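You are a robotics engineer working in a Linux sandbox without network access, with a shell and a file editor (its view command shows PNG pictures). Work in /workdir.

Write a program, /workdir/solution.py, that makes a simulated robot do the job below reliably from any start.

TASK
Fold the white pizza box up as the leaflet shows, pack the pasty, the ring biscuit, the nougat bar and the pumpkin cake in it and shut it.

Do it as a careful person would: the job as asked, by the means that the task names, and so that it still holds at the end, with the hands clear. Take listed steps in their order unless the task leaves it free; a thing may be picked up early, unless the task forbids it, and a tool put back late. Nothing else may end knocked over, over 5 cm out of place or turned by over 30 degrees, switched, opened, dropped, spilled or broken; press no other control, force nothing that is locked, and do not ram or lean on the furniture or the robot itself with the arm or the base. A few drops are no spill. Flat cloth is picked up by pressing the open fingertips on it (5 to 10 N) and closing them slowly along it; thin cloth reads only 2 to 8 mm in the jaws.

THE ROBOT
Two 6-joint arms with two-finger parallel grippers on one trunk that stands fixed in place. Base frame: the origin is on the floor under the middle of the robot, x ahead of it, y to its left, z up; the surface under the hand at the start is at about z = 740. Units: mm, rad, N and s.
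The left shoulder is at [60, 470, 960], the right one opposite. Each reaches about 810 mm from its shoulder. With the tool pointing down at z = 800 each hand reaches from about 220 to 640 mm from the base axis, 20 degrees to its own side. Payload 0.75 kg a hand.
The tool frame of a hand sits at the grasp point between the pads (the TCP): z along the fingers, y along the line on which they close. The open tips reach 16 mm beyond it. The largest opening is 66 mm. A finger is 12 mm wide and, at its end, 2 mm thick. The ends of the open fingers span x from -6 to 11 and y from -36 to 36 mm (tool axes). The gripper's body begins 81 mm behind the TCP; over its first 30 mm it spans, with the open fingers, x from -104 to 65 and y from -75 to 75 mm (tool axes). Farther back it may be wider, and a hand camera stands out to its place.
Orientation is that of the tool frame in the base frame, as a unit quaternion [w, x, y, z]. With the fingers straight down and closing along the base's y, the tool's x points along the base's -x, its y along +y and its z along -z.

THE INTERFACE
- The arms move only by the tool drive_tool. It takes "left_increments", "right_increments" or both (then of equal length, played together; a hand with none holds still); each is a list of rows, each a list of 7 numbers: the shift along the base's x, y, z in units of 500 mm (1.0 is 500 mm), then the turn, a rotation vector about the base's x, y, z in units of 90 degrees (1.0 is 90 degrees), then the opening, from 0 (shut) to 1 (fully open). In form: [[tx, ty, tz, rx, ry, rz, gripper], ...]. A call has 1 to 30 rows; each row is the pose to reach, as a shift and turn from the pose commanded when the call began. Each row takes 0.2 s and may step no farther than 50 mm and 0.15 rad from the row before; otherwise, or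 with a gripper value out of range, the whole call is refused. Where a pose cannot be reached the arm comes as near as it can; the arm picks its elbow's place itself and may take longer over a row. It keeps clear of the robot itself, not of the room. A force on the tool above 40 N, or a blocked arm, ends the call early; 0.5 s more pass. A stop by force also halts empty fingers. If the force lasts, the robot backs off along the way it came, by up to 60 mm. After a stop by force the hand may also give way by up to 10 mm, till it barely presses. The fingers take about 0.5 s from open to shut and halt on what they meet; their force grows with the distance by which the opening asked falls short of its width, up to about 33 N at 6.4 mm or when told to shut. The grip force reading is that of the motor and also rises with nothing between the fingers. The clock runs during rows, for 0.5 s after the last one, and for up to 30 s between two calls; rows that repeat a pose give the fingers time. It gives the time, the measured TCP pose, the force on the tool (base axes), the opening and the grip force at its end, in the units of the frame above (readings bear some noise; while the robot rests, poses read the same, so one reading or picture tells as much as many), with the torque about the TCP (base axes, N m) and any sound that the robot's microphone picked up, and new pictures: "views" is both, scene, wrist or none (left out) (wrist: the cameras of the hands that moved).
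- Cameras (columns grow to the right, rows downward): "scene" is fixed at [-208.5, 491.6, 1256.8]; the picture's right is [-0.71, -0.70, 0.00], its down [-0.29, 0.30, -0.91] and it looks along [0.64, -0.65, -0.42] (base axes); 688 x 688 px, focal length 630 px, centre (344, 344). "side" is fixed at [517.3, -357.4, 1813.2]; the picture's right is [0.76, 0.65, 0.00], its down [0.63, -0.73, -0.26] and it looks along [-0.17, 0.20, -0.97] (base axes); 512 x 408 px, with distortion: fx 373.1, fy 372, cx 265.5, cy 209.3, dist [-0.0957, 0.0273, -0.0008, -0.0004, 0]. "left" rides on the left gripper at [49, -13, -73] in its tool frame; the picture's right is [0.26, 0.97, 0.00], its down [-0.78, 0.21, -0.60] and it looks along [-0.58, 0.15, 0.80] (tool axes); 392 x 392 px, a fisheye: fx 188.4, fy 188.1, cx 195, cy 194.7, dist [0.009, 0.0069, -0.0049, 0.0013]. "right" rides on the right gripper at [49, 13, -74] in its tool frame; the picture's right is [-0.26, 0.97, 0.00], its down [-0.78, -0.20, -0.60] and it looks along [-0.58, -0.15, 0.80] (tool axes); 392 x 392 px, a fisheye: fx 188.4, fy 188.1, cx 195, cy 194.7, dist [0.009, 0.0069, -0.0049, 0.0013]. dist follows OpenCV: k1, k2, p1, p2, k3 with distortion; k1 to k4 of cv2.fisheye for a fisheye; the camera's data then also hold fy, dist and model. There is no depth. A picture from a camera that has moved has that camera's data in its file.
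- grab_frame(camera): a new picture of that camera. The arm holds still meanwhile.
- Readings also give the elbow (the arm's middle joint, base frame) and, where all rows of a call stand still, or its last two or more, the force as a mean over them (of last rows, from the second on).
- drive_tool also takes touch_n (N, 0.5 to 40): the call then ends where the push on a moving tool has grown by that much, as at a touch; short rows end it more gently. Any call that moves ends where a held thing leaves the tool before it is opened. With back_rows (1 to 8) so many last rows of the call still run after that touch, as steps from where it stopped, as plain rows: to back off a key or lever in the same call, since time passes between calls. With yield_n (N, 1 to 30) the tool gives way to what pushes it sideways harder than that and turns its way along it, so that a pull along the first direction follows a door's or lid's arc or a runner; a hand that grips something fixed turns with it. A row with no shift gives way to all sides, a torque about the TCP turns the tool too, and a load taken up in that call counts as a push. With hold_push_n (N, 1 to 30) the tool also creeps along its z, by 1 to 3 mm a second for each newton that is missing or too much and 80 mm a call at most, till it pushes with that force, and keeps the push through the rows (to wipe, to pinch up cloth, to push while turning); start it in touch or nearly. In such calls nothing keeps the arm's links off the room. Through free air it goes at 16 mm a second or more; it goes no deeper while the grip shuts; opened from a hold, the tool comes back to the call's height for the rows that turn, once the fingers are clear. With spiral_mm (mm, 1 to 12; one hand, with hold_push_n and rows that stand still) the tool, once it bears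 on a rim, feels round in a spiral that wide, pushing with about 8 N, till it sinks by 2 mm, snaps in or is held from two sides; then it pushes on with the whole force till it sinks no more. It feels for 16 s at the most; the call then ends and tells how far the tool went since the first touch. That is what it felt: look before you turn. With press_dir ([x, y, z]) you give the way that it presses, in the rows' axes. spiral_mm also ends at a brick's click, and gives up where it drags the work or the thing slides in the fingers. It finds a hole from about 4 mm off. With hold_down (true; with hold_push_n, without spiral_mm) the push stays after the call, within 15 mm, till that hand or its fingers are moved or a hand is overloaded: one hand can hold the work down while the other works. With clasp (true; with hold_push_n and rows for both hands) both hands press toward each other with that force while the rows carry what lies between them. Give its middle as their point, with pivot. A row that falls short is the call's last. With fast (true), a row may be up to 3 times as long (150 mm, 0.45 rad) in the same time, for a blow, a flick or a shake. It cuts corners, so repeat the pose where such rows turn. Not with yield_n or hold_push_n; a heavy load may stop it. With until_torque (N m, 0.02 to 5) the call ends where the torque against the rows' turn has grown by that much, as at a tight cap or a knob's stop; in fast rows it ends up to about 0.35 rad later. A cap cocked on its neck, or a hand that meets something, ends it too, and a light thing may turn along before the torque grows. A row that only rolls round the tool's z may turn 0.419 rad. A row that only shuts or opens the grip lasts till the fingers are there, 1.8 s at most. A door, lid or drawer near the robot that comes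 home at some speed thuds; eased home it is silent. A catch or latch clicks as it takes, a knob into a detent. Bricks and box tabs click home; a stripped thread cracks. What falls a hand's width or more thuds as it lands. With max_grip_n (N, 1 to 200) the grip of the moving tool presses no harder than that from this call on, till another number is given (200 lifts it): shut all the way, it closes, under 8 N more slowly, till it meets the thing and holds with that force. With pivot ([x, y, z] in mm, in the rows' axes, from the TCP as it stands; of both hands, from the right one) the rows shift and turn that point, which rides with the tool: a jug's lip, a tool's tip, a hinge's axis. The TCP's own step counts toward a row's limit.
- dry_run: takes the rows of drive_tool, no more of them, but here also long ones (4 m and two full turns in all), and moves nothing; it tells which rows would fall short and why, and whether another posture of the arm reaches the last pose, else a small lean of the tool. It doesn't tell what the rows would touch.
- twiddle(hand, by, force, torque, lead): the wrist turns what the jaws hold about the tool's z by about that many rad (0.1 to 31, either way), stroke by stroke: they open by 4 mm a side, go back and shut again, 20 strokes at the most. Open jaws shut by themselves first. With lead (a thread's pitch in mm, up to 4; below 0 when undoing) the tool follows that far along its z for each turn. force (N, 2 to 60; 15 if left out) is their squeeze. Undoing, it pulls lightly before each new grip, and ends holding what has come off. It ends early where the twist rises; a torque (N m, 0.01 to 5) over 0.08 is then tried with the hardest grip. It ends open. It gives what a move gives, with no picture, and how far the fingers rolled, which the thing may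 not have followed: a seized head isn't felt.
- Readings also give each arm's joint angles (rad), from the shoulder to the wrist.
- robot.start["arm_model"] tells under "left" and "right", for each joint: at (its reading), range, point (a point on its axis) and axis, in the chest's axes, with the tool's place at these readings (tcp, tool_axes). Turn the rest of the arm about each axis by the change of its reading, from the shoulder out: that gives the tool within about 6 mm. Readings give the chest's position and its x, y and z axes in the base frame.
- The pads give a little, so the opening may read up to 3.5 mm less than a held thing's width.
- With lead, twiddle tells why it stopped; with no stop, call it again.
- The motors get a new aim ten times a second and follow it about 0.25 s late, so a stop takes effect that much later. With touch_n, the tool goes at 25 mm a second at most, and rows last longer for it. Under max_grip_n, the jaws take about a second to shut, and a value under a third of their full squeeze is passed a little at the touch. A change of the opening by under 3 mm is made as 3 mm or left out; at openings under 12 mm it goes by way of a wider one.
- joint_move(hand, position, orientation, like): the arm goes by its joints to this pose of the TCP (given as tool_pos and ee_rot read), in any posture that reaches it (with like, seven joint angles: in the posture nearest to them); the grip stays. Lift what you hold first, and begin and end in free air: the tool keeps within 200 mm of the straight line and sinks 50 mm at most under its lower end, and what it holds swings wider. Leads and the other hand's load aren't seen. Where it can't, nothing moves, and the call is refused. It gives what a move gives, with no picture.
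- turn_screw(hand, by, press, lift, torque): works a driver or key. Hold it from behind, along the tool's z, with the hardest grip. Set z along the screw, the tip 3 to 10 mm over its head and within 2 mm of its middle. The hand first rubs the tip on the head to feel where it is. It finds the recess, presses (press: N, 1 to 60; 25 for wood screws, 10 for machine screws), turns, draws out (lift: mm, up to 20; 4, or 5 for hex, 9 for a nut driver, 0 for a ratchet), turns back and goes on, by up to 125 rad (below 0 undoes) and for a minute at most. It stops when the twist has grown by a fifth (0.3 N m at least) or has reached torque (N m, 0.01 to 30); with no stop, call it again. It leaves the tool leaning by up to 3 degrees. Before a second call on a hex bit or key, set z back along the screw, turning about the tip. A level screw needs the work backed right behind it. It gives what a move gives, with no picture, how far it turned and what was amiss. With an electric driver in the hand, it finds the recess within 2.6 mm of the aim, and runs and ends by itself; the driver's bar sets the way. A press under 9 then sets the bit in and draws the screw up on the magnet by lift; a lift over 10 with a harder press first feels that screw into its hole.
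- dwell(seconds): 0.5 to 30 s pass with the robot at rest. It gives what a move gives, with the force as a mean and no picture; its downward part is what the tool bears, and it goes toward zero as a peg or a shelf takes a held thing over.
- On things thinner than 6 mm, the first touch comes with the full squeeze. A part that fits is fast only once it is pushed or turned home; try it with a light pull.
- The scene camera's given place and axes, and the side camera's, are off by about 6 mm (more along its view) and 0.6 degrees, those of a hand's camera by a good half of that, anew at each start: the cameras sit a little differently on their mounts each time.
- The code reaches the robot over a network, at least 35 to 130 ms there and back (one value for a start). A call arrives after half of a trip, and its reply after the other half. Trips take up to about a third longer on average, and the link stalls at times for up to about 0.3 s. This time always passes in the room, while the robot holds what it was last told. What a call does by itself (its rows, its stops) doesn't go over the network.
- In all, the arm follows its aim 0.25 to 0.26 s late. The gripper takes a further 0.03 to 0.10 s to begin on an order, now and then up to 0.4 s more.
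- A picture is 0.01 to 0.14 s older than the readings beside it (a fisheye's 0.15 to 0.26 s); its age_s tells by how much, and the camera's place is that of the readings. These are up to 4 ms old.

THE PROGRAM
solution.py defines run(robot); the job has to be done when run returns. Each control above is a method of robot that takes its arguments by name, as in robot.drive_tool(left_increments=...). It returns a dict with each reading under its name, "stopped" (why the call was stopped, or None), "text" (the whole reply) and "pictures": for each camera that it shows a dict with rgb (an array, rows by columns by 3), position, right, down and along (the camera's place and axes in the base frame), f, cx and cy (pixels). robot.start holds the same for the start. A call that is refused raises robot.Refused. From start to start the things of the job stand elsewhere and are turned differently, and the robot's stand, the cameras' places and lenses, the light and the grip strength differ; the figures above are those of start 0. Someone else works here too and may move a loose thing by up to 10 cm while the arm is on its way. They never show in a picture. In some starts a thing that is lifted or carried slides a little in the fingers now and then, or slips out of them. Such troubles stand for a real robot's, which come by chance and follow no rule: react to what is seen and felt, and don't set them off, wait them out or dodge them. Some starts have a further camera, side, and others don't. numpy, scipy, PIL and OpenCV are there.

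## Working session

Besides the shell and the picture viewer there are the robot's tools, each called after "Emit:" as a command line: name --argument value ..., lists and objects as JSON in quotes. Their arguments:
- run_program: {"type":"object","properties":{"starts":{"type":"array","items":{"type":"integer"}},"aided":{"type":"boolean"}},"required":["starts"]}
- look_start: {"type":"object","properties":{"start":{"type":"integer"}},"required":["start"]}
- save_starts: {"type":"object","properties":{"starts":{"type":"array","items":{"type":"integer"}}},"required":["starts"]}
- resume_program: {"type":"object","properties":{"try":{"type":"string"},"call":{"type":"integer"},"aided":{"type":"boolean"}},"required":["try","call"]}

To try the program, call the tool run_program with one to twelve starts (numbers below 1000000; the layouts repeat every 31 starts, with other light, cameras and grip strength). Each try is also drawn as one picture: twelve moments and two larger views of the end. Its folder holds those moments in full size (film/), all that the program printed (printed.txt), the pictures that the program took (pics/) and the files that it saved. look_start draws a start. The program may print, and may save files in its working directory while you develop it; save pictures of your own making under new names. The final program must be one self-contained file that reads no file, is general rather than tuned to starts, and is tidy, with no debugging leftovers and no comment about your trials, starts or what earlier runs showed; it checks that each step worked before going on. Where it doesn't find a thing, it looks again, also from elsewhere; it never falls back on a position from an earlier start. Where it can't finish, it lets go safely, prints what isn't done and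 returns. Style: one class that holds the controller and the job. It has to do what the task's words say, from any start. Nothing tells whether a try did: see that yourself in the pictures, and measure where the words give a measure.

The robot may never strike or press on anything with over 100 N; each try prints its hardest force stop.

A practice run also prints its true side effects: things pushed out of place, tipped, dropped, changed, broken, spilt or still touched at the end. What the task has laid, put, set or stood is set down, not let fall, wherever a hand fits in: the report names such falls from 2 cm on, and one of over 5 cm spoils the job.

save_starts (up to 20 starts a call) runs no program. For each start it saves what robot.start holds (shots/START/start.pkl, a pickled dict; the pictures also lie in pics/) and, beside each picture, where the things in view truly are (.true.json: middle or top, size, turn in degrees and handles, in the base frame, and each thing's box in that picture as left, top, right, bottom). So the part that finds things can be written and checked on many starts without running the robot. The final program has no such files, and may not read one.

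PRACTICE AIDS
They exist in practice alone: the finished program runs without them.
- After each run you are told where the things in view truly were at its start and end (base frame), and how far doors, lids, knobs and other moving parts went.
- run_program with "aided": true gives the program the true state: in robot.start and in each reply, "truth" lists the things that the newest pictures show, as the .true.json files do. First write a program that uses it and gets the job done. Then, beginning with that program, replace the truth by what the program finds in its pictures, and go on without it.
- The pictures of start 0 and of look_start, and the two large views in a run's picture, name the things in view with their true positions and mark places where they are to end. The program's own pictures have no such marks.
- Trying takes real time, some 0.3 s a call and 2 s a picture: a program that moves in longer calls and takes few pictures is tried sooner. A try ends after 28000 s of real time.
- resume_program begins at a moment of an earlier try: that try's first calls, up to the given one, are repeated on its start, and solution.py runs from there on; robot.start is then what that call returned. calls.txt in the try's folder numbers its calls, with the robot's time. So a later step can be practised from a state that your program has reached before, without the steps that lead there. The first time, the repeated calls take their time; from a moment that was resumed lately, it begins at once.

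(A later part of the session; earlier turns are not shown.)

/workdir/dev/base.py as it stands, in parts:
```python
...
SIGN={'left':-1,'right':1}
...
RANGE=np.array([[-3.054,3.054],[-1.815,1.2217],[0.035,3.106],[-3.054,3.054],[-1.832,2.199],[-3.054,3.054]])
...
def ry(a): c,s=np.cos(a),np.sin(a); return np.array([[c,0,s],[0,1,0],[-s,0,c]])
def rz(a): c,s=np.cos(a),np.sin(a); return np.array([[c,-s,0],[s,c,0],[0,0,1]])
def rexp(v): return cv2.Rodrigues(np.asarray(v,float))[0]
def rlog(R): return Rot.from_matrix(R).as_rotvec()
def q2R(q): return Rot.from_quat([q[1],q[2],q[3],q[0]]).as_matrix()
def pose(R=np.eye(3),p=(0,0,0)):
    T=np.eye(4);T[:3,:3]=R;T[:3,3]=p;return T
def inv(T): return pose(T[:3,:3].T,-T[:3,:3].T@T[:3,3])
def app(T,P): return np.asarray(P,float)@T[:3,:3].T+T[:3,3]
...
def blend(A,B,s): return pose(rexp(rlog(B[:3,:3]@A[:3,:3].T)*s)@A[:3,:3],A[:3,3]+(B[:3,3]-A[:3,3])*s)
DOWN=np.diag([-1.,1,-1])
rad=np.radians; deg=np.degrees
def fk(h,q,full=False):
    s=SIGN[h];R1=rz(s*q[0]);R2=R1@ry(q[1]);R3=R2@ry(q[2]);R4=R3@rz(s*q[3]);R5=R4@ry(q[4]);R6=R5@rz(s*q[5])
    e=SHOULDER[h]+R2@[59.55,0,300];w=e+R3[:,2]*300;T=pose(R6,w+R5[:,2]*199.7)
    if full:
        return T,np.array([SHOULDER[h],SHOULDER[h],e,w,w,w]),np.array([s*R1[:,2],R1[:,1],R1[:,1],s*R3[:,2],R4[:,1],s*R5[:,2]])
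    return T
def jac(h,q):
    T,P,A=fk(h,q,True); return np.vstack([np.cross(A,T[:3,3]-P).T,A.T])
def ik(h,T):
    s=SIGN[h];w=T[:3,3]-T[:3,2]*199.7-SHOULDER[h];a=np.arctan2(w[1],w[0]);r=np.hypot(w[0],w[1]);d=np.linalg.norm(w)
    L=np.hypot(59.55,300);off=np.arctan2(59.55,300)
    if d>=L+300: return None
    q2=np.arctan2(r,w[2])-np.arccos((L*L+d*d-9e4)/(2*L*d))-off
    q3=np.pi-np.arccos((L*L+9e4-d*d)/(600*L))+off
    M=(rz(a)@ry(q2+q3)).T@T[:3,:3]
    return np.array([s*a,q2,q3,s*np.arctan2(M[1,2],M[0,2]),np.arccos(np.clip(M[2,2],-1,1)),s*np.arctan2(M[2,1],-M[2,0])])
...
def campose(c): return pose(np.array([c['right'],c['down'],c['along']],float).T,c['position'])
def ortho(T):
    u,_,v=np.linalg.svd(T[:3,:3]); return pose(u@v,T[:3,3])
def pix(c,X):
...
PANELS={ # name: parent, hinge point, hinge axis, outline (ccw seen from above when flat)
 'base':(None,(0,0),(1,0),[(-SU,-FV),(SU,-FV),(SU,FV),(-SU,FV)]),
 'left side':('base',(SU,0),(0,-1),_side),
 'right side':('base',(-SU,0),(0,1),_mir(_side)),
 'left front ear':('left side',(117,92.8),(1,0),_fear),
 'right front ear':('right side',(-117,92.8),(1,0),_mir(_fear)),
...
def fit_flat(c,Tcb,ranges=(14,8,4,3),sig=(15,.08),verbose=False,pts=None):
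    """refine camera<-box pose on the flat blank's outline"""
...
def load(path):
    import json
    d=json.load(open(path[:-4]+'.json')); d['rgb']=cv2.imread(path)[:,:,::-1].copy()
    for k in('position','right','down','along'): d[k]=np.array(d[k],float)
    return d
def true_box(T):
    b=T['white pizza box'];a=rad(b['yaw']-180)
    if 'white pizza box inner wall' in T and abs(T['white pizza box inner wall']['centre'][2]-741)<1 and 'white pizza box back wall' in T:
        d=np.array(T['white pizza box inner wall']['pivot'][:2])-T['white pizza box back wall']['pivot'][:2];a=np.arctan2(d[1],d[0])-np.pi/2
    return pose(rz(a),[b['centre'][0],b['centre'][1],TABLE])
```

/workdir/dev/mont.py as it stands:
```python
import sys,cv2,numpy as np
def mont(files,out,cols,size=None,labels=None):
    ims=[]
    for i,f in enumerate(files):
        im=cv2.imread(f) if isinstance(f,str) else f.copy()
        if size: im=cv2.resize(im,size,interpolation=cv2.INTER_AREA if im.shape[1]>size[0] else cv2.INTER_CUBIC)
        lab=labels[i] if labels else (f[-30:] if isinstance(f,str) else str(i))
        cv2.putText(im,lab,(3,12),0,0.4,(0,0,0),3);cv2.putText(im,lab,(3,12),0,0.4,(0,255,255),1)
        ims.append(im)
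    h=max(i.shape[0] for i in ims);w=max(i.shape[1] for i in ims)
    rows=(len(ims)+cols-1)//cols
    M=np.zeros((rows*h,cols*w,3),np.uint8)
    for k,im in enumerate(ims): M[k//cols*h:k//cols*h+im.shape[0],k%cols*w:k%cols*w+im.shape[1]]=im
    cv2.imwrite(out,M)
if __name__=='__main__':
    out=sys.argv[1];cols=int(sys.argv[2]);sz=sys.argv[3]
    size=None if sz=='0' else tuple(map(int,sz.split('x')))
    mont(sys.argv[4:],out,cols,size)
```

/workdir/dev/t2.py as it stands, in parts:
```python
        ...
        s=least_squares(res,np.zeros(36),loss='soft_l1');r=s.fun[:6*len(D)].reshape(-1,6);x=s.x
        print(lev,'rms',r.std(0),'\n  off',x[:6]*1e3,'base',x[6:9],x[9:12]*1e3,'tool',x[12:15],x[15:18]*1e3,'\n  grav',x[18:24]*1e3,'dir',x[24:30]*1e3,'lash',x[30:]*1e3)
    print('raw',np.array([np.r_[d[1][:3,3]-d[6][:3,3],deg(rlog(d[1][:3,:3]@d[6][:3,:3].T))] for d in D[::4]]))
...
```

```bash
cd /workdir; sed -i 's/s=least_squares(res,np.zeros(36),loss=.soft_l1.)/s=least_squares(res,least_squares(res,np.zeros(36),loss="soft_l1").x,loss="cauchy",f_scale=2)/; s/r.std(0)/np.median(np.abs(r),0)*1.48/' dev/t2.py; sed -i 's/^    print(.raw.*/    print(np.round(np.linalg.norm(r[:,:3],axis=1),1).tolist(),[int(d[3]) for d in D])/' dev/t2.py; python3 dev/t2.py
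```

```text
004_start4 34 40
0 rms [0.5  0.62 0.51 0.3  0.58 0.57] 
  off [ 12.97   1.61   0.91 -41.34 -14.27 -64.33] base [-0.38  0.11 -2.62] [-2.4  -3.64 -0.35] tool [-1.11  3.84 -0.09] [-5.38  0.53 -1.84] 
  grav [0. 0. 0. 0. 0. 0.] dir [0. 0. 0. 0. 0. 0.] lash [0. 0. 0. 0. 0. 0.]
1 rms [0.49 0.7  0.42 0.31 0.58 0.48] 
  off [ 12.65  -0.42   4.87 -40.91 -13.52 -64.26] base [-0.05  0.29 -2.56] [-2.22 -4.04  0.1 ] tool [-1.14  3.84  0.19] [-5.42  0.44 -1.84] 
  grav [-0.    0.2  -1.03  7.35  1.48  2.74] dir [0. 0. 0. 0. 0. 0.] lash [0. 0. 0. 0. 0. 0.]
2 rms [0.49 0.73 0.37 0.33 0.53 0.5 ] 
  off [ 12.86  -1.5    5.65 -41.15 -12.46 -64.14] base [-0.19  0.29 -2.57] [-2.16 -3.95 -0.08] tool [-1.14  3.86  0.16] [-5.44  0.69 -1.84] 
  grav [ 0.    0.38 -1.41  6.54  1.18  3.15] dir [-0.35 -0.44 -0.06 -0.5   1.05 -0.39] lash [0. 0. 0. 0. 0. 0.]
3 rms [0.53 0.67 0.41 0.31 0.58 0.45] 
  off [ 12.91  -0.86   3.03 -41.18 -12.64 -63.94] base [-0.17  0.39 -2.52] [-2.06 -3.92 -0.04] tool [-1.13  3.86  0.16] [-5.43  0.66 -1.84] 
  grav [ 0.    0.4  -1.46 -2.84  0.78  2.36] dir [-0.24 -0.44 -0.09 -0.43  0.94 -0.2 ] lash [ 0.   -0.86  3.03  1.81  0.15 -0.02]
[0.3, 0.6, 0.3, 0.3, 0.6, 0.6, 0.9, 0.7, 2.7, 0.1, 45.5, 1.1, 2.7, 0.8, 1.0, 1.2, 1.0, 2.8, 0.7, 0.8, 0.6, 1.3, 0.1, 60.6, 0.5, 0.2, 0.7, 1.2, 15.3, 1.2, 1.9, 0.3, 0.5, 0.7] [131, 125, 104, 99, 136, 117, 136, 141, 98, 119, 104, 130, 91, 179, 227, 163, 148, 85, 162, 191, 141, 186, 173, 96, 135, 130, 150, 82, 98, 126, 261, 106, 129, 167]
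004_start1 24 26
0 rms [0.67 0.61 0.69 0.57 0.76 0.63] 
  off [ 11.79   7.78   4.59 -39.82 -19.5  -25.99] base [ 3.72 -1.43 -0.72] [-3.13 -6.98  3.9 ] tool [2.9  3.76 0.31] [-0.81 -2.35 -0.97] 
  grav [0. 0. 0. 0. 0. 0.] dir [0. 0. 0. 0. 0. 0.] lash [0. 0. 0. 0. 0. 0.]
1 rms [0.56 0.65 0.56 0.74 0.81 0.61] 
  off [ 12.19   5.24   7.8  -39.29 -18.33 -25.64] base [ 3.97 -1.44  0.02] [-2.89 -7.09  4.06] tool [2.76 3.75 1.17] [-0.36 -2.47 -0.96] 
  grav [-0.    0.29 -0.96  5.08 11.29  6.68] dir [0. 0. 0. 0. 0. 0.] lash [0. 0. 0. 0. 0. 0.]
2 rms [0.57 0.8  0.51 0.7  0.68 0.64] 
  off [ 12.69   6.69   7.42 -39.22 -16.93 -25.42] base [ 4.16 -1.67  0.42] [-2.99 -7.18  4.12] tool [2.79 3.74 1.12] [-0.24 -2.12 -0.95] 
  grav [ 0.    0.22 -0.71  2.35  9.63  6.26] dir [-0.28  0.25  0.48 -0.39  3.2   0.76] lash [0. 0. 0. 0. 0. 0.]
3 rms [0.61 0.85 0.52 0.66 0.67 0.55] 
  off [ 12.65   3.34   3.76 -39.44 -16.62 -25.5 ] base [ 4.34 -1.69  0.4 ] [-3.02 -7.35  4.2 ] tool [2.79 3.74 1.14] [-0.23 -2.16 -0.96] 
  grav [ 0.    0.21 -0.68  9.63  7.63 -1.48] dir [-0.26  0.19  0.45 -0.23  3.56  0.84] lash [-0.    3.34  3.76 -1.51  0.46  0.75]
[0.1, 0.1, 0.3, 1.1, 0.4, 1.0, 1.2, 1.3, 0.8, 2.6, 0.2, 45.1, 1.0, 2.9, 3.9, 0.7, 0.5, 1.7, 2.0, 4.7, 0.6, 1.7, 0.6, 0.7] [132, 125, 108, 104, 106, 149, 120, 141, 146, 101, 123, 105, 131, 97, 107, 190, 221, 170, 149, 85, 169, 196, 138, 181]
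```

View /workdir/dev/m1.png

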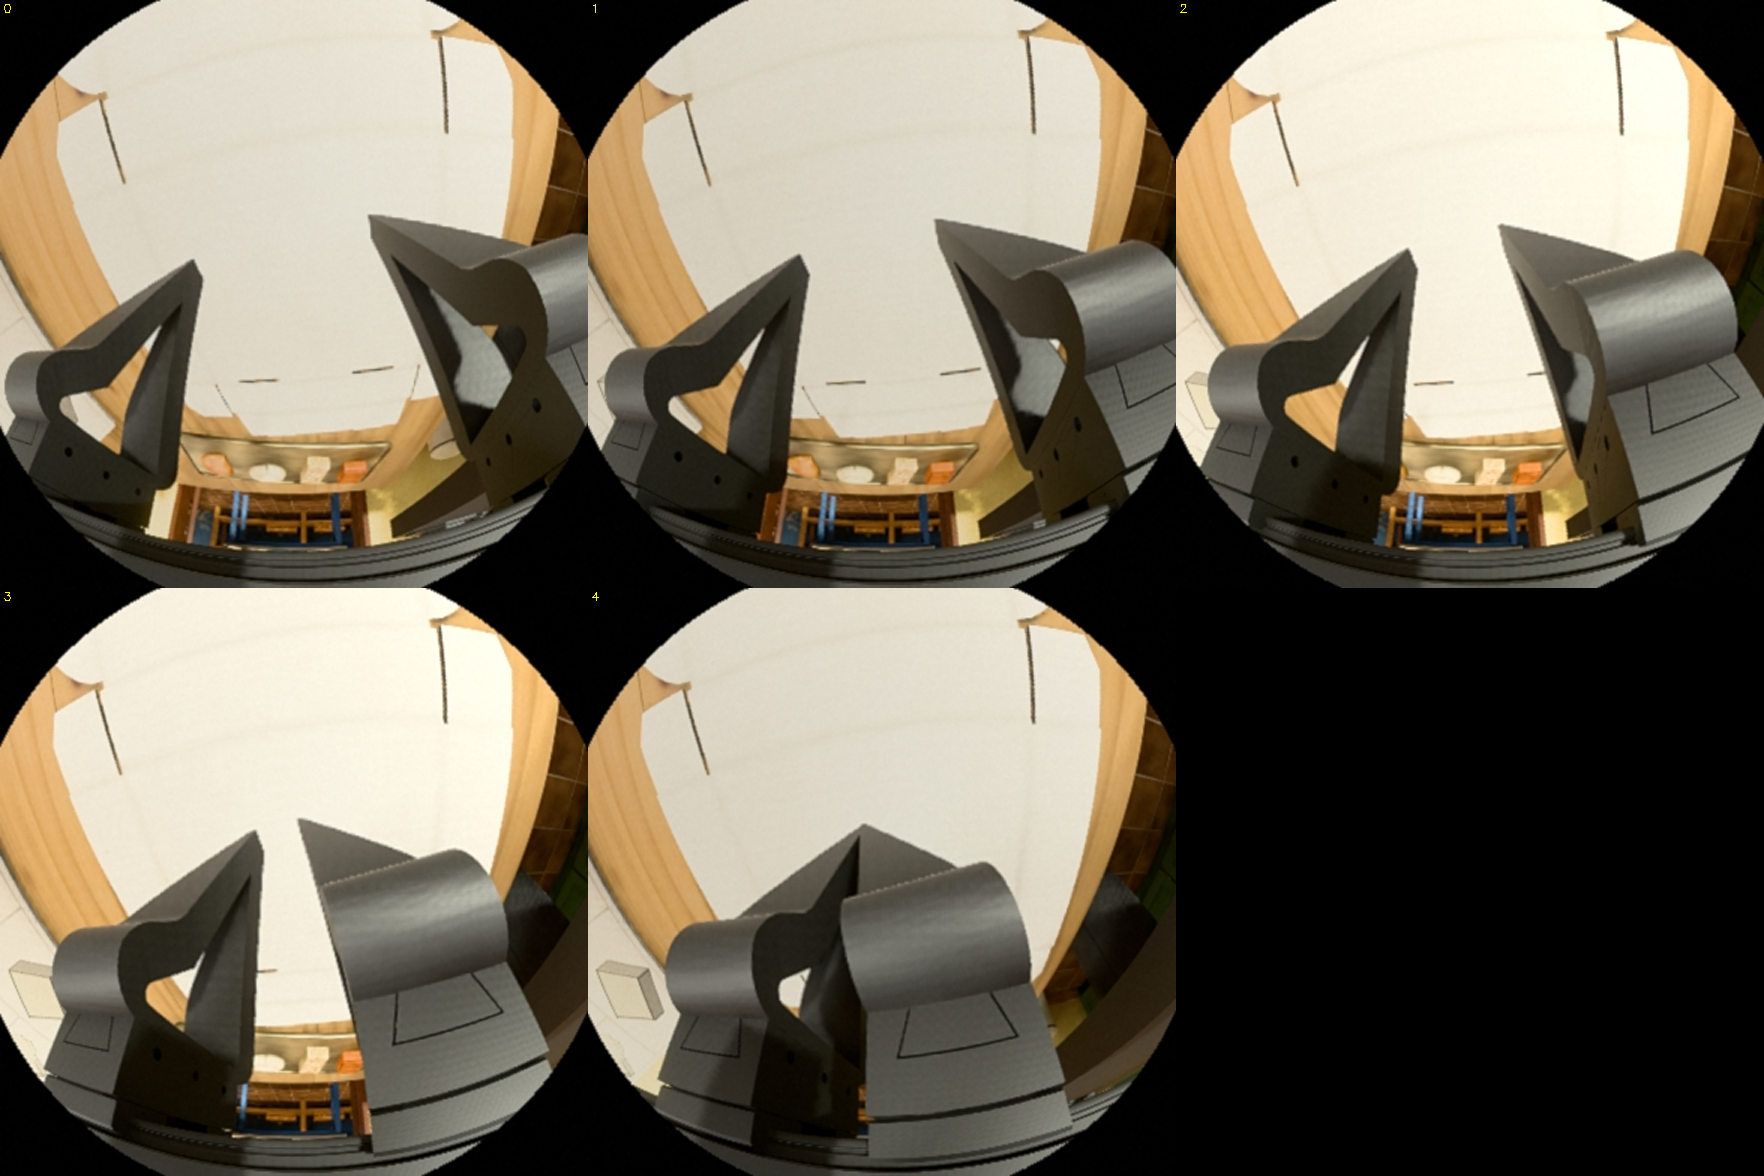

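```bash
cd /workdir
cat > dev/ctl.py <<'E'
from base import *
import pickle,time,sys
BAND=np.array([.004,.020,.007,.006,.007,.005]);SAG=np.array([0,.005,.002,0,.013,0])
CAL1=dict(off=np.array([11.79,7.78,4.59,-39.82,-19.5,-25.99])*1e-3,base=pose(rexp(np.array([-3.13,-6.98,3.9])*1e-3),[3.72,-1.43,-.72]),tool=pose(rexp(np.array([-.81,-2.35,-.97])*1e-3),[2.9,3.76,.31]))
CAL0=dict(off=np.zeros(6),base=np.eye(4),tool=np.eye(4))
OUTF=None
def say(*a):
    global OUTF
    if OUTF is None: OUTF=open('out.txt','w')
    print(*a,file=OUTF,flush=True)
class Ctl:
    def __init__(s,robot,cal=None,state=None):
        s.robot=robot;s.r=dict(robot.start);s.truth={};s.log=[];s.note(robot.start)
        s.cal={'left':CAL0,'right':cal or CAL0}
        s.cmd={h:s.read(h) for h in SIGN};s.g={h:s.r[h+'_finger_gap'] for h in SIGN}
        if s.r['t']==0:
            for h in SIGN: s.cmd[h]=pose(DOWN,s.cmd[h][:3,3])
        s.n=0;s.states={};s.lean={h:np.zeros(6) for h in SIGN}
        s.aim={h:s.tcp(h) for h in SIGN}
        if state:
            d=pickle.load(open(f'/workdir/runs/{state[0]}/states.pkl','rb'))[state[1]];s.__dict__.update(d);s.note(robot.start)
    def call(s,name,**k):
        r=getattr(s.robot,name)(**k);s.note(r);s.n+=1;return r
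    def mark(s,tag):
        s.states[s.n]=pickle.loads(pickle.dumps({k:getattr(s,k) for k in('cmd','g','n','lean','aim','truth','r','cal')}));say('MARK',tag,s.n);s.save()
    def note(s,r):
        s.r.update({k:v for k,v in r.items() if k!='pictures'})
        for t in r.get('truth',[]): s.truth[t['name']]=t
    def read(s,h): return pose(q2R(s.r[h+'_ee_rot']),s.r[h+'_tool_pos'])
    def q(s,h):
        q=np.delete(s.r[h+'_joint angles'],2);J=jac(h,q)[:3]
        return q+J.T@np.linalg.solve(J@J.T+np.eye(3)*400,np.array(s.r[h+'_tool_pos'])-fk(h,q)[:3,3])
    def tcp(s,h): return s.cal[h]['base']@fk(h,s.q(h)+s.cal[h]['off'])
    def solve(s,h,T):
        q=ik(h,inv(s.cal[h]['base'])@T)
        if q is None: raise RuntimeError('out of reach')
        q=q-s.cal[h]['off']
        if (q<RANGE[:,0]+.03).any() or (q>RANGE[:,1]-.03).any(): raise RuntimeError(f'limit {q}')
        return q
    def rows(s,h,Ts,gs):
        C=s.cmd[h];return [list((T[:3,3]-C[:3,3])/500)+list(rlog(T[:3,:3]@C[:3,:3].T)/(np.pi/2))+[float(np.clip(g/66,0,1))] for T,g in zip(Ts,gs)]
    def raw(s,h,Ts,gs=None,**k):
        gs=[s.g[h]]*len(Ts) if gs is None else gs
        for i in range(0,len(Ts),30):
            r=s.call('drive_tool',**{h+'_increments':s.rows(h,Ts[i:i+30],gs[i:i+30])},**k)
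            s.cmd[h]=Ts[i:i+30][-1];s.g[h]=gs[i:i+30][-1]
            if r['stopped']: say('STOP',r['stopped']);break
        return r
    def play(s,h,Ts,gs=None,push=None,fresh=True,**k):
        """follow true TCP poses with dead-band feed-forward; push = force (N, base axes) per row"""
        prev=s.q(h) if fresh else s.solve(h,s.aim[h]);out=[]
        for i,T in enumerate(Ts):
            q=s.solve(h,T);d=q-prev;prev=q
            s.lean[h]=np.clip(s.lean[h]+d/.0015,-1,1)
            qc=q+BAND*s.lean[h]-SAG
            if push is not None:
                f=np.asarray(push,float);f=f[i] if f.ndim>1 else f
                qc=qc+jac(h,q)[:3].T@f/1000/STIFF
            out.append(fk(h,qc))
        s.aim[h]=Ts[-1]
        return s.raw(h,out,gs,**k)
    def line(s,h,T,g=None,step=25,astep=.09,hold=0,**k):
        C=s.tcp(h) if k.get('fresh',True) else s.aim[h];n=int(max(np.linalg.norm(T[:3,3]-C[:3,3])/step,np.linalg.norm(rlog(T[:3,:3]@C[:3,:3].T))/astep))+1
        g=s.g[h] if g is None else g
        return s.play(h,[blend(C,T,i/n) for i in range(1,n+1)]+[T]*hold,[g]*(n+hold),**k)
    def joints(s,h,T,g=None,**k):
        q0=s.q(h);q1=s.solve(h,T);F=lambda t:s.cal[h]['base']@fk(h,q0+(q1-q0)*t+s.cal[h]['off'])
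        P=[F(t) for t in np.linspace(0,1,21)]
        n=int(20*max(max(np.linalg.norm(a[:3,3]-b[:3,3])/28,np.linalg.norm(rlog(a[:3,:3]@b[:3,:3].T))/.1) for a,b in zip(P,P[1:])))+1
        return s.play(h,[F(i/n) for i in range(1,n+1)],[s.g[h] if g is None else g]*n,**k)
    def pic(s,cam,tag=''):
        c=s.call('grab_frame',camera=cam)['pictures'][cam]
        s.log.append(dict(kind='pic',cam=cam,c=c,tag=tag,read={h:s.read(h) for h in SIGN},tcp={h:s.tcp(h) for h in SIGN},q={h:s.q(h) for h in SIGN},cmd=dict(s.cmd),gap={h:s.r[h+'_finger_gap'] for h in SIGN},truth=dict(s.truth),force={h:s.r[h+'_force'] for h in SIGN},cal=s.cal))
        return c
    def angles(s): return {n[16:]:t['now'] for n,t in s.truth.items() if 'now' in t}
    def save(s): pickle.dump(s.log,open('log.pkl','wb'));pickle.dump(s.states,open('states.pkl','wb'))
STIFF=np.array([50,50,50,10,10,10.])
E
cat > solution.py <<'E'
import sys; sys.path.insert(0,'/workdir/dev')
from ctl import *
def run(robot):
    c=Ctl(robot,CAL1);B=true_box(c.truth);h='right'
    cam=campose(robot.start['pictures']['scene'])
    for yaw in (0,45,90,-45):
        T=pose(rz(rad(yaw-35))@ry(0)@DOWN,cam[:3,3]+cam[:3,:3]@[40,-40,330]);c.joints(h,T,66);c.pic('scene','finger')
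    c.joints(h,B@pose(DOWN,[0,-100,200]))
    rng=np.random.default_rng(0)
    for i in range(10):
        T=B@pose(rz(rad(rng.uniform(-10,10)))@DOWN,[rng.uniform(-80,80),rng.uniform(-80,80),rng.uniform(40,70)]);c.line(h,T);e1=c.tcp(h)[:3,3]-T[:3,3];c.line(h,T);e2=c.tcp(h)[:3,3]-T[:3,3];c.line(h,T)
        say(e1,e2,c.tcp(h)[:3,3]-T[:3,3],deg(rlog(c.tcp(h)[:3,:3]@T[:3,:3].T)))
    c.line(h,B@pose(DOWN,[0,0,40]),0);c.line(h,B@pose(DOWN,[0,0,26]),0,step=4)
    for z in list(range(22,-24,-4))+list(range(-16,30,6)):
        c.line(h,B@pose(DOWN,[0,0,z]),step=4,fresh=False,hold=1)
        say(z,(inv(B)@c.tcp(h))[:3,3],deg(rlog((inv(B)@c.tcp(h))[:3,:3]@DOWN.T)),c.r[h+'_force'],c.r[h+'_wrist_torque'],(ik(h,c.cmd[h])-c.q(h))*1000,'tau',jac(h,c.q(h)).T@np.r_[np.array(c.r[h+'_force'])/1000,c.r[h+'_wrist_torque']])
        if z in(22,10,-2,-22): c.pic(h,'press')
    c.line(h,B@pose(DOWN,[0,0,100]))
    c.save()
E
```

```text
(no output)
```

Emit:
run_program --starts '[1]' --aided true

```text
start 1: the program crashed; ended at 79 s after 67 calls; force stops 1, the hardest at 42 N; side effects: none; picture: runs/005_start1/film.png
truly, at the start (base frame, mm): white pizza box middle [369.0, -197.0, 741.0], turned 172.0 degrees; pasty middle [497.0, 80.0, 754.0], turned -160.0 degrees; white pizza box inside top [369.0, -199.0, 742.0], turned 172.0 degrees; ring biscuit middle [487.0, 157.0, 753.0], turned -164.0 degrees; nougat bar middle [452.0, 218.0, 753.0], turned -167.0 degrees; pumpkin cake middle [446.0, 276.0, 754.0], turned -162.0 degrees; white pizza box front wall middle [385.0, -77.0, 741.0], turned to -0.0 degrees (shut 90.0, open 0.0); white pizza box wall top middle [389.0, -49.0, 741.0], turned to -0.0 degrees (shut 90.0, open 0.0); white pizza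 box right front ear middle [270.0, -61.0, 741.0], turned to -0.0 degrees (shut 90.0, open 0.0); white pizza box inner wall middle [393.0, -22.0, 741.0], turned to 0.0 degrees (shut 90.0, open 0.0); baking sheet middle [470.0, 175.0, 744.0], turned -164.0 degrees; white pizza box right side middle [253.0, -181.0, 741.0], turned to 0.0 degrees (shut 90.0, open 0.0); white pizza box left front ear middle [501.0, -92.0, 741.0], turned to -0.0 degrees (shut 90.0, open 0.0); white pizza box left side middle [484.0, -213.0, 741.0], turned to 0.0 degrees (shut 90.0, open 0.0); white pizza box back wall middle [352.0, -317.0, 741.0], turned to -0.0 degrees (shut 90.0, open 0.0); white pizza box right back ear middle [237.0, -301.0, 741.0], turned to 0.0 degrees (shut 90.0, open 0.0)
truly, at the end (base frame, mm): white pizza box middle [377.0, -190.0, 741.0], turned 172.0 degrees; pasty middle [497.0, 80.0, 754.0], turned -160.0 degrees; white pizza box inside top [376.0, -192.0, 743.0], turned 172.0 degrees; ring biscuit middle [487.0, 157.0, 753.0], turned -164.0 degrees; nougat bar middle [452.0, 218.0, 753.0], turned -167.0 degrees; pumpkin cake middle [446.0, 276.0, 754.0], turned -162.0 degrees; white pizza box right side middle [261.0, -175.0, 741.0], turned to 0.0 degrees (shut 90.0, open 0.0); white pizza box back wall middle [360.0, -310.0, 741.0], turned to -0.0 degrees (shut 90.0, open 0.0); white pizza box left side middle [492.0, -206.0, 741.0], turned to 0.0 degrees (shut 90.0, open 0.0); white pizza box front wall middle [393.0, -71.0, 741.0], turned to 0.0 degrees (shut 90.0, open 0.0); white pizza box wall top middle [397.0, -43.0, 741.0], turned to 0.0 degrees (shut 90.0, open 0.0); white pizza box right back ear middle [245.0, -294.0, 741.0], turned to 0.1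 degrees (shut 90.0, open 0.0); white pizza box left back ear middle [476.0, -325.0, 741.0], turned to 0.0 degrees (shut 90.0, open 0.0); white pizza box right front ear middle [278.0, -54.0, 741.0], turned to 0.0 degrees (shut 90.0, open 0.0); white pizza box left front ear middle [508.0, -85.0, 741.0], turned to 0.0 degrees (shut 90.0, open 0.0); white pizza box inner wall middle [400.0, -15.0, 741.0], turned to 0.0 degrees (shut 90.0, open 0.0)
truly, parts that move: white pizza box front wall turns from 90 (shut) to 0 (open) degrees: -0 at the start, -0 to -0 on the way, 0 at the end; white pizza box wall top turns from 90 (shut) to 0 (open) degrees: -0 at the start, -0 to -0 on the way, 0 at the end; white pizza box right front ear turns from 90 (shut) to 0 (open) degrees: -0 at the start, -0 to -0 on the way, 0 at the end; white pizza box inner wall turns from 90 (shut) to 0 (open) degrees: 0 at the start, 0 to 0 on the way, 0 at the end; white pizza box right side turns from 90 (shut) to 0 (open) degrees: 0 at the start, 0 to 0 on the way, 0 at the end; white pizza box left front ear turns from 90 (shut) to 0 (open) degrees: -0 at the start, -0 to -0 on the way, 0 at the end; white pizza box left side turns from 90 (shut) to 0 (open) degrees: 0 at the start, 0 to 0 on the way, 0 at the end; white pizza box back wall turns from 90 (shut) to 0 (open) degrees: -0 at the start, -0 to -0 on the way, -0 at the end
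Traceback (most recent call last):
  File "solution.py", line 18, in run
    c.line(h,B@pose(DOWN,[0,0,100]))
    ~~~~~~^^^^^^^^^^^^^^^^^^^^^^^^^^
  File "/workdir/dev/ctl.py", line 65, in line
    return s.play(h,[blend(C,T,i/n) for i in range(1,n+1)]+[T]*hold,[g]*(n+hold),**k)
           ~~~~~~^^^^^^^^^^^^^^^^^^^^^^^^^^^^^^^^^^^^^^^^^^^^^^^^^^^^^^^^^^^^^^^^^^^^
  File "/workdir/dev/ctl.py", line 61, in play
    return s.raw(h,out,gs,**k)
           ~~~~~^^^^^^^^^^^^^^
  File "/workdir/dev/ctl.py", line 45, in raw
    r=s.call('drive_tool',**{h+'_increments':s.rows(h,Ts[i:i+30],gs[i:i+30])},**k)
  File "/workdir/dev/ctl.py", line 23, in call
    r=getattr(s.robot,name)(**k);s.note(r);s.n+=1;return r
Refused: row 1 steps farther than a row can; nothing moved
```

```bash
cd /workdir; R=$(ls -d runs/* | tail -1); cat $R/out.txt; cat > dev/t3.py <<'E'
import sys; sys.path.insert(0,'dev')
from base import *
from mont import mont
import pickle
L=pickle.load(open(sys.argv[1]+'/log.pkl','rb'));ims=[]
for l in L:
    c=l['c'];C=ortho(campose(c))
    if l['tag']=='finger':
        T=l['tcp']['right'];p=pix(c,app(inv(C)@T,[0,0,-50]));d=(inv(C)@T)[2,3];k=int(110*c['f']/d)
        im=cv2.getRectSubPix(np.ascontiguousarray(c['rgb'][:,:,::-1]),(2*k,2*k),tuple(p));ims.append(cv2.resize(np.uint8(255*(im/255.)**.6),(660,660),interpolation=cv2.INTER_CUBIC))
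    if l['tag']=='press':
        B=true_box(l['truth']);Ct=l['tcp']['right']@l['cal']['right']['tool']@inv(l['read']['right'])@C
        F,n,e=fit_flat(c,inv(Ct)@B,(8,4,3));T=inv(F)@inv(Ct)@l['tcp']['right'];print(n,e,T[:3,3],(inv(B)@l['tcp']['right'])[:3,3],deg(rlog(T[:3,:3]@(inv(B)@l['tcp']['right'])[:3,:3].T)))
mont(ims,'dev/m1.png',2)
E
python3 dev/t3.py $R
```

```text
[ 1.15 -2.22  4.26] [ 1.21 -0.97  2.97] [ 0.49 -0.03  3.14] [ 0.4  -0.1  -0.39]
[-2.02 -2.6  -1.41] [-0.92 -1.7  -1.63] [-1.45 -0.33 -1.48] [ 0.05  0.4  -0.19]
[-2.34 -2.39 -1.28] [-1.55 -0.97 -1.59] [-1.73 -0.8  -1.51] [-0.28  0.28  0.15]
[-0.9   0.78  3.25] [-1.65 -1.    2.69] [-1.73 -1.32  2.08] [-0.1  -0.01  0.04]
[-1.53 -2.79  2.43] [-0.61 -2.69  1.89] [-2.03 -0.89  1.01] [ 0.07  0.35 -0.4 ]
[ 0.32 -2.36  0.27] [-1.58 -0.22  0.5 ] [0.47 0.83 0.42] [ 0.27 -0.13  0.25]
[-0.42 -3.18 -1.95] [-1.54 -1.3  -2.09] [-1.56 -1.04 -2.04] [-0.02  0.45  0.02]
[-1.44 -2.75 -2.18] [-1.95 -2.58 -2.41] [-2.76 -1.92 -2.25] [-0.01  0.38 -0.06]
[ 0.43 -1.86  2.05] [-1.1  -0.85  1.28] [-0.89 -1.24  1.  ] [ 0.14 -0.01  0.03]
[-2.48 -2.01 -0.92] [-1.61 -1.57 -1.11] [ 0.75 -0.39 -0.96] [ 0.23 -0.04 -0.04]
22 [-1.99 -1.03 23.11] [0.01 0.03 0.05] [0.6, 0.5, 1.8] [-0.12, 0.1, 0.05] [  2.25  22.22  -4.19  -2.46 -18.19   4.45] tau [ 0.04 -0.73 -0.54 -0.04  0.   -0.04]
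18 [-2.09 -1.25 18.82] [-0.04  0.06  0.05] [1.5, -0.6, 5.4] [-0.11, 0.09, 0.04] [  2.36  21.53  -4.64  -1.9  -18.41   4.09] tau [-0.55 -2.22 -1.25 -0.21 -0.01 -0.03]
14 [-2.   -1.23 18.72] [0.01 0.02 0.04] [-0.5, -1.9, 14.1] [-0.14, 0.14, 0.02] [  2.54  31.42  -6.59  -1.28 -26.38   3.73] tau [-0.43 -5.25 -1.93 -0.12  0.54 -0.01]
10 [-1.83 -1.   18.72] [ 0.04 -0.01  0.04] [-6.9, -5.7, 18.8] [-0.23, 0.27, 0.08] [  2.55  41.04  -8.35  -0.73 -35.43   3.35] tau [ 0.19 -5.55  0.38 -0.    2.18 -0.07]
6 [-1.18 -0.06 18.44] [ 0.22 -0.25  0.05] [-9.1, -8.1, 25.8] [-0.17, 0.47, 0.0] [  1.74  50.09 -11.17   1.57 -39.24   0.97] tau [-0.03 -7.68  0.44  0.14  2.93  0.01]
2 [ 0.64  2.36 18.44] [ 0.73 -0.56  0.31] [-11.0, -10.6, 29.5] [-0.2, 0.47, 0.11] [  2.17  57.98 -11.11  -0.68 -40.49   7.58] tau [-0.18 -8.66  0.93 -0.05  3.5  -0.09]
-2 [ 2.74  5.12 18.54] [ 1.17 -0.85  0.22] [-12.3, -11.9, 32.8] [-0.21, 0.53, 0.06] [  2.27  64.73  -9.13  -2.06 -44.4    7.18] tau [-0.27 -9.72  0.99  0.    3.85 -0.04]
STOP stopped in row 3 (right hand): the force on the tool passed its limit at 42 N (the readings are from after the stop); the commanded pose is now the measured one
-6 [ 3.75  6.94 18.96] [ 1.54 -1.19  0.3 ] [1.7, 0.5, -0.5] [0.07, -0.06, -0.04] [  1.21  75.18  -8.9   -1.16 -46.35   6.78] tau [-0.35 -0.2  -0.67 -0.05 -0.42  0.04]
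-10 [ 4.08  7.41 18.86] [ 1.66 -1.3   0.31] [-1.0, 0.2, 1.4] [-0.05, 0.11, -0.01] [  1.13  85.19 -10.18  -0.57 -52.27   6.36] tau [ 0.33 -0.35  0.09  0.14  0.24  0.01]
-14 [ 4.69  7.92 18.67] [ 1.81 -1.44  0.29] [-2.0, -2.3, 11.3] [-0.12, 0.28, 0.01] [  1.46  94.83 -11.25   0.15 -57.3    5.94] tau [-0.16 -3.86 -0.8   0.03  0.83  0.  ]
-18 [ 4.86  8.77 18.67] [ 1.96 -1.56  0.34] [-5.9, -5.5, 20.2] [-0.22, 0.33, -0.01] [  0.57 105.03 -12.54   0.52 -62.83   5.51] tau [-0.1  -6.5  -0.45  0.05  1.87  0.03]
-22 [ 5.16  9.34 18.68] [ 2.11 -1.69  0.47] [-9.2, -6.6, 23.0] [-0.19, 0.42, 0.03] [  0.31 115.63 -14.68   1.1  -67.76   7.07] tau [ 0.51 -7.    0.35  0.24  2.54 -0.01]
-16 [ 4.71  7.82 18.97] [ 1.83 -1.44  0.48] [2.2, 3.7, -2.8] [0.1, -0.11, 0.01] [  1.57  61.04  -0.27  -0.02 -47.82   9.73] tau [ 0.57  0.22 -1.28  0.18 -0.93 -0.02]
-10 [ 2.49  5.32 20.35] [ 1.4  -1.04  0.37] [3.6, 3.0, -3.9] [0.12, -0.12, -0.03] [  1.2   51.86  -2.26  -1.02 -45.23   8.36] tau [-0.08  0.53 -1.33  0.03 -1.09  0.02]
-4 [ 2.4   5.1  26.44] [ 1.29 -1.03  0.47] [2.6, 3.0, -3.1] [0.11, -0.11, 0.01] [  0.59  51.04   0.07  -0.07 -48.27   8.98] tau [ 0.23  0.38 -1.14  0.09 -0.92 -0.02]
2 [ 2.1   4.75 31.62] [ 1.27 -1.01  0.47] [3.2, 2.1, -3.6] [0.12, -0.09, -0.02] [  0.36  48.94   0.46  -0.94 -47.21   9.58] tau [-0.25  0.64 -0.96 -0.03 -0.89  0.02]
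8 [ 1.76  4.07 37.3 ] [ 1.16 -0.91  0.34] [2.9, 1.9, -4.5] [0.13, -0.09, -0.02] [  0.54  47.86   1.26  -1.66 -49.38   8.16] tau [-0.22  1.09 -0.6  -0.02 -0.83  0.02]
14 [ 1.36  3.7  42.09] [ 1.06 -0.86  0.4 ] [1.0, 1.7, -2.8] [0.13, -0.08, -0.04] [ -0.12  44.51   2.2   -1.64 -48.88   8.73] tau [ 0.21  0.69 -0.3   0.15 -0.5   0.04]
20 [ 0.79  2.58 47.56] [ 0.83 -0.66  0.31] [-0.7, 0.1, -3.0] [0.05, -0.08, -0.04] [  0.33  42.86   3.11  -2.22 -53.41   8.27] tau [0.18 1.23 0.75 0.08 0.01 0.04]
26 [ 0.96  2.51 53.26] [ 0.81 -0.74  0.4 ] [0.1, 0.6, -3.2] [0.09, -0.1, -0.06] [ -0.16  41.4    4.07  -1.07 -52.77   8.8 ] tau [ 0.1   1.11  0.39  0.09 -0.22  0.06]Traceback (most recent call last):
  File "/workdir/dev/t3.py", line 5, in <module>
    L=pickle.load(open(sys.argv[1]+'/log.pkl','rb'));ims=[]
                  ~~~~^^^^^^^^^^^^^^^^^^^^^^^^^^^^^
FileNotFoundError: [Errno 2] No such file or directory: 'runs/005_start1/log.pkl'
```

View /workdir/dev/m1.png

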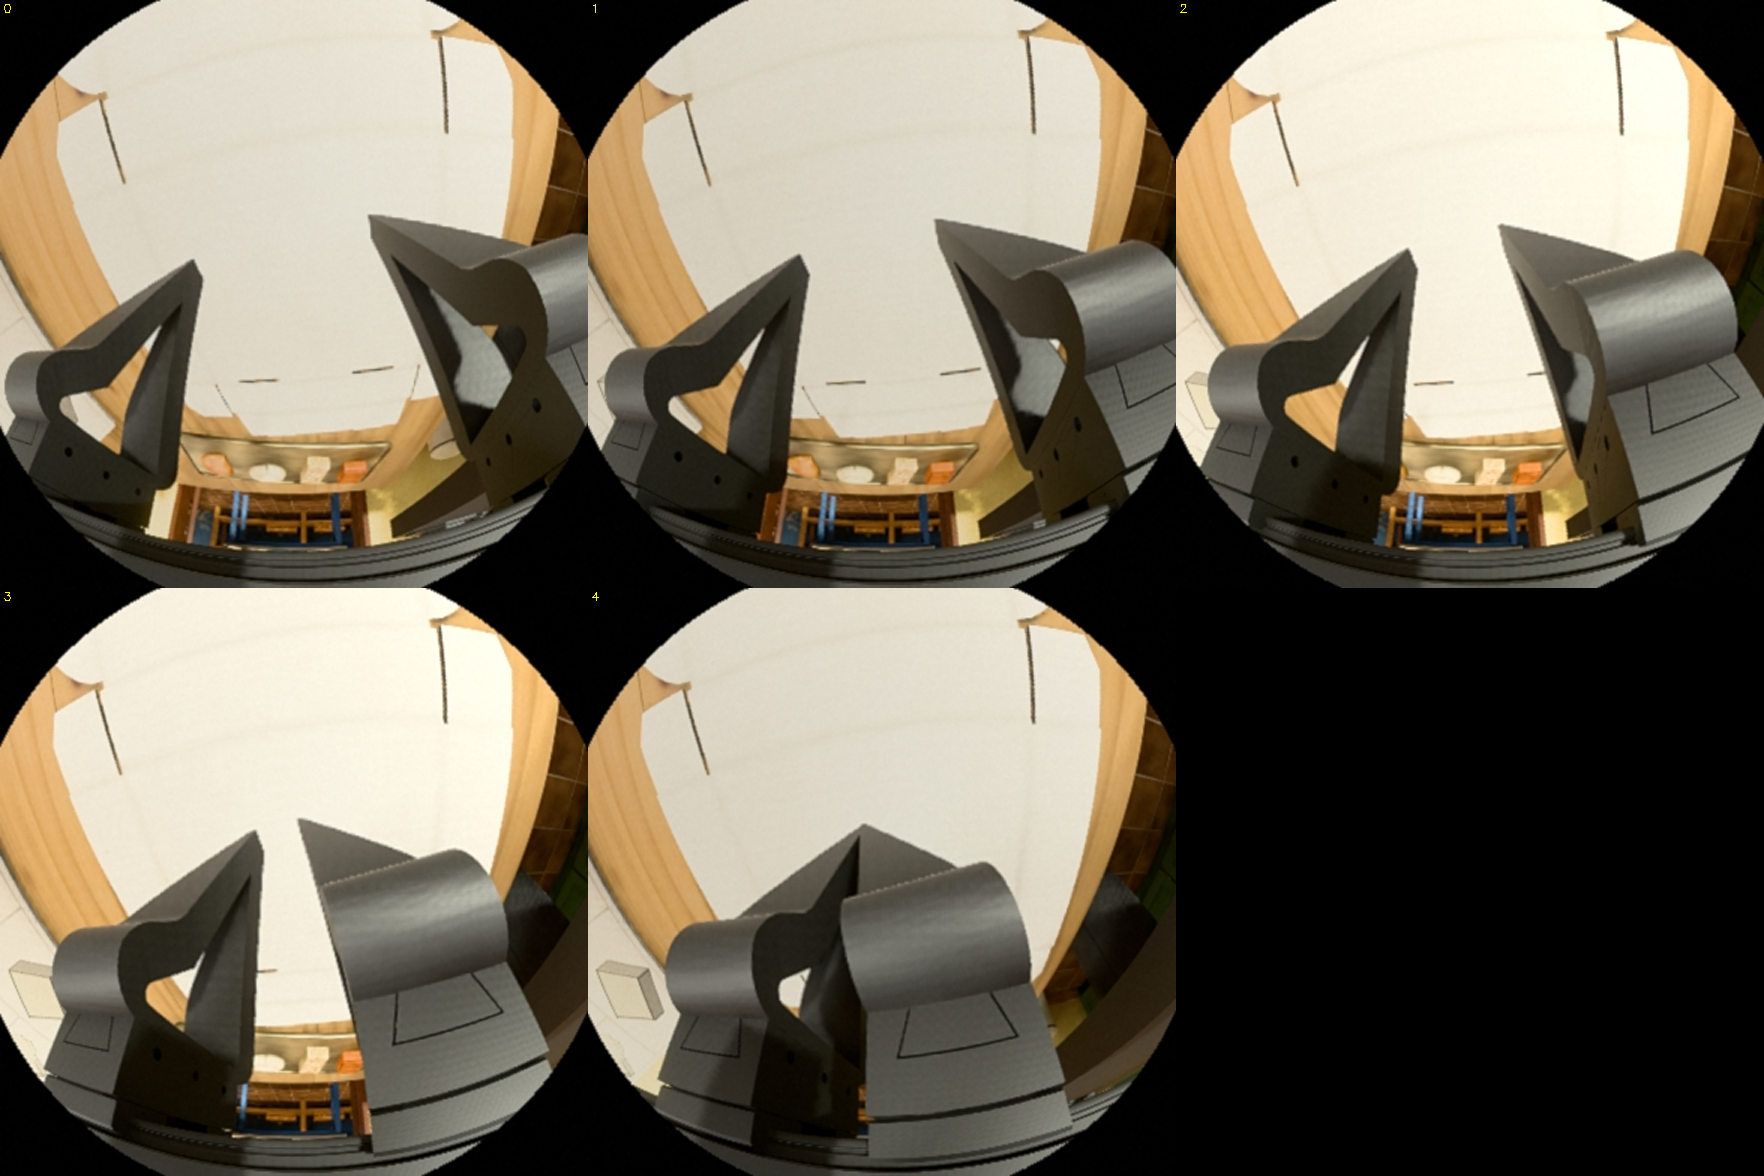

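```bash
cd /workdir; rm dev/m1.png; ls runs/005_start1/pics | grep png | tr '\n' ' '; python3 - <<'E'
import sys,glob; sys.path.insert(0,'dev')
from base import *
from mont import mont
ims=[]
for f in sorted(glob.glob('runs/005_start1/pics/*_scene.png'))[1:5]:
    c=load(f);C=campose(c);P=C[:3,3]+C[:3,:3]@[40,-40,330]+[0,0,50];p=pix(c,app(inv(C),P));k=int(100*c['f']/310)
    im=cv2.getRectSubPix(np.ascontiguousarray(c['rgb'][:,:,::-1]),(2*k,2*k),tuple(p));ims.append(cv2.resize(np.uint8(255*(im/255.)**.55),(560,560),interpolation=cv2.INTER_CUBIC))
mont(ims,'dev/m1.png',2)
E
```

```text
000_left.png 000_right.png 000_scene.png 000_side.png 004_scene.png 006_scene.png 008_scene.png 011_scene.png 052_right.png 057_right.png 061_right.png 068_right.png 
```

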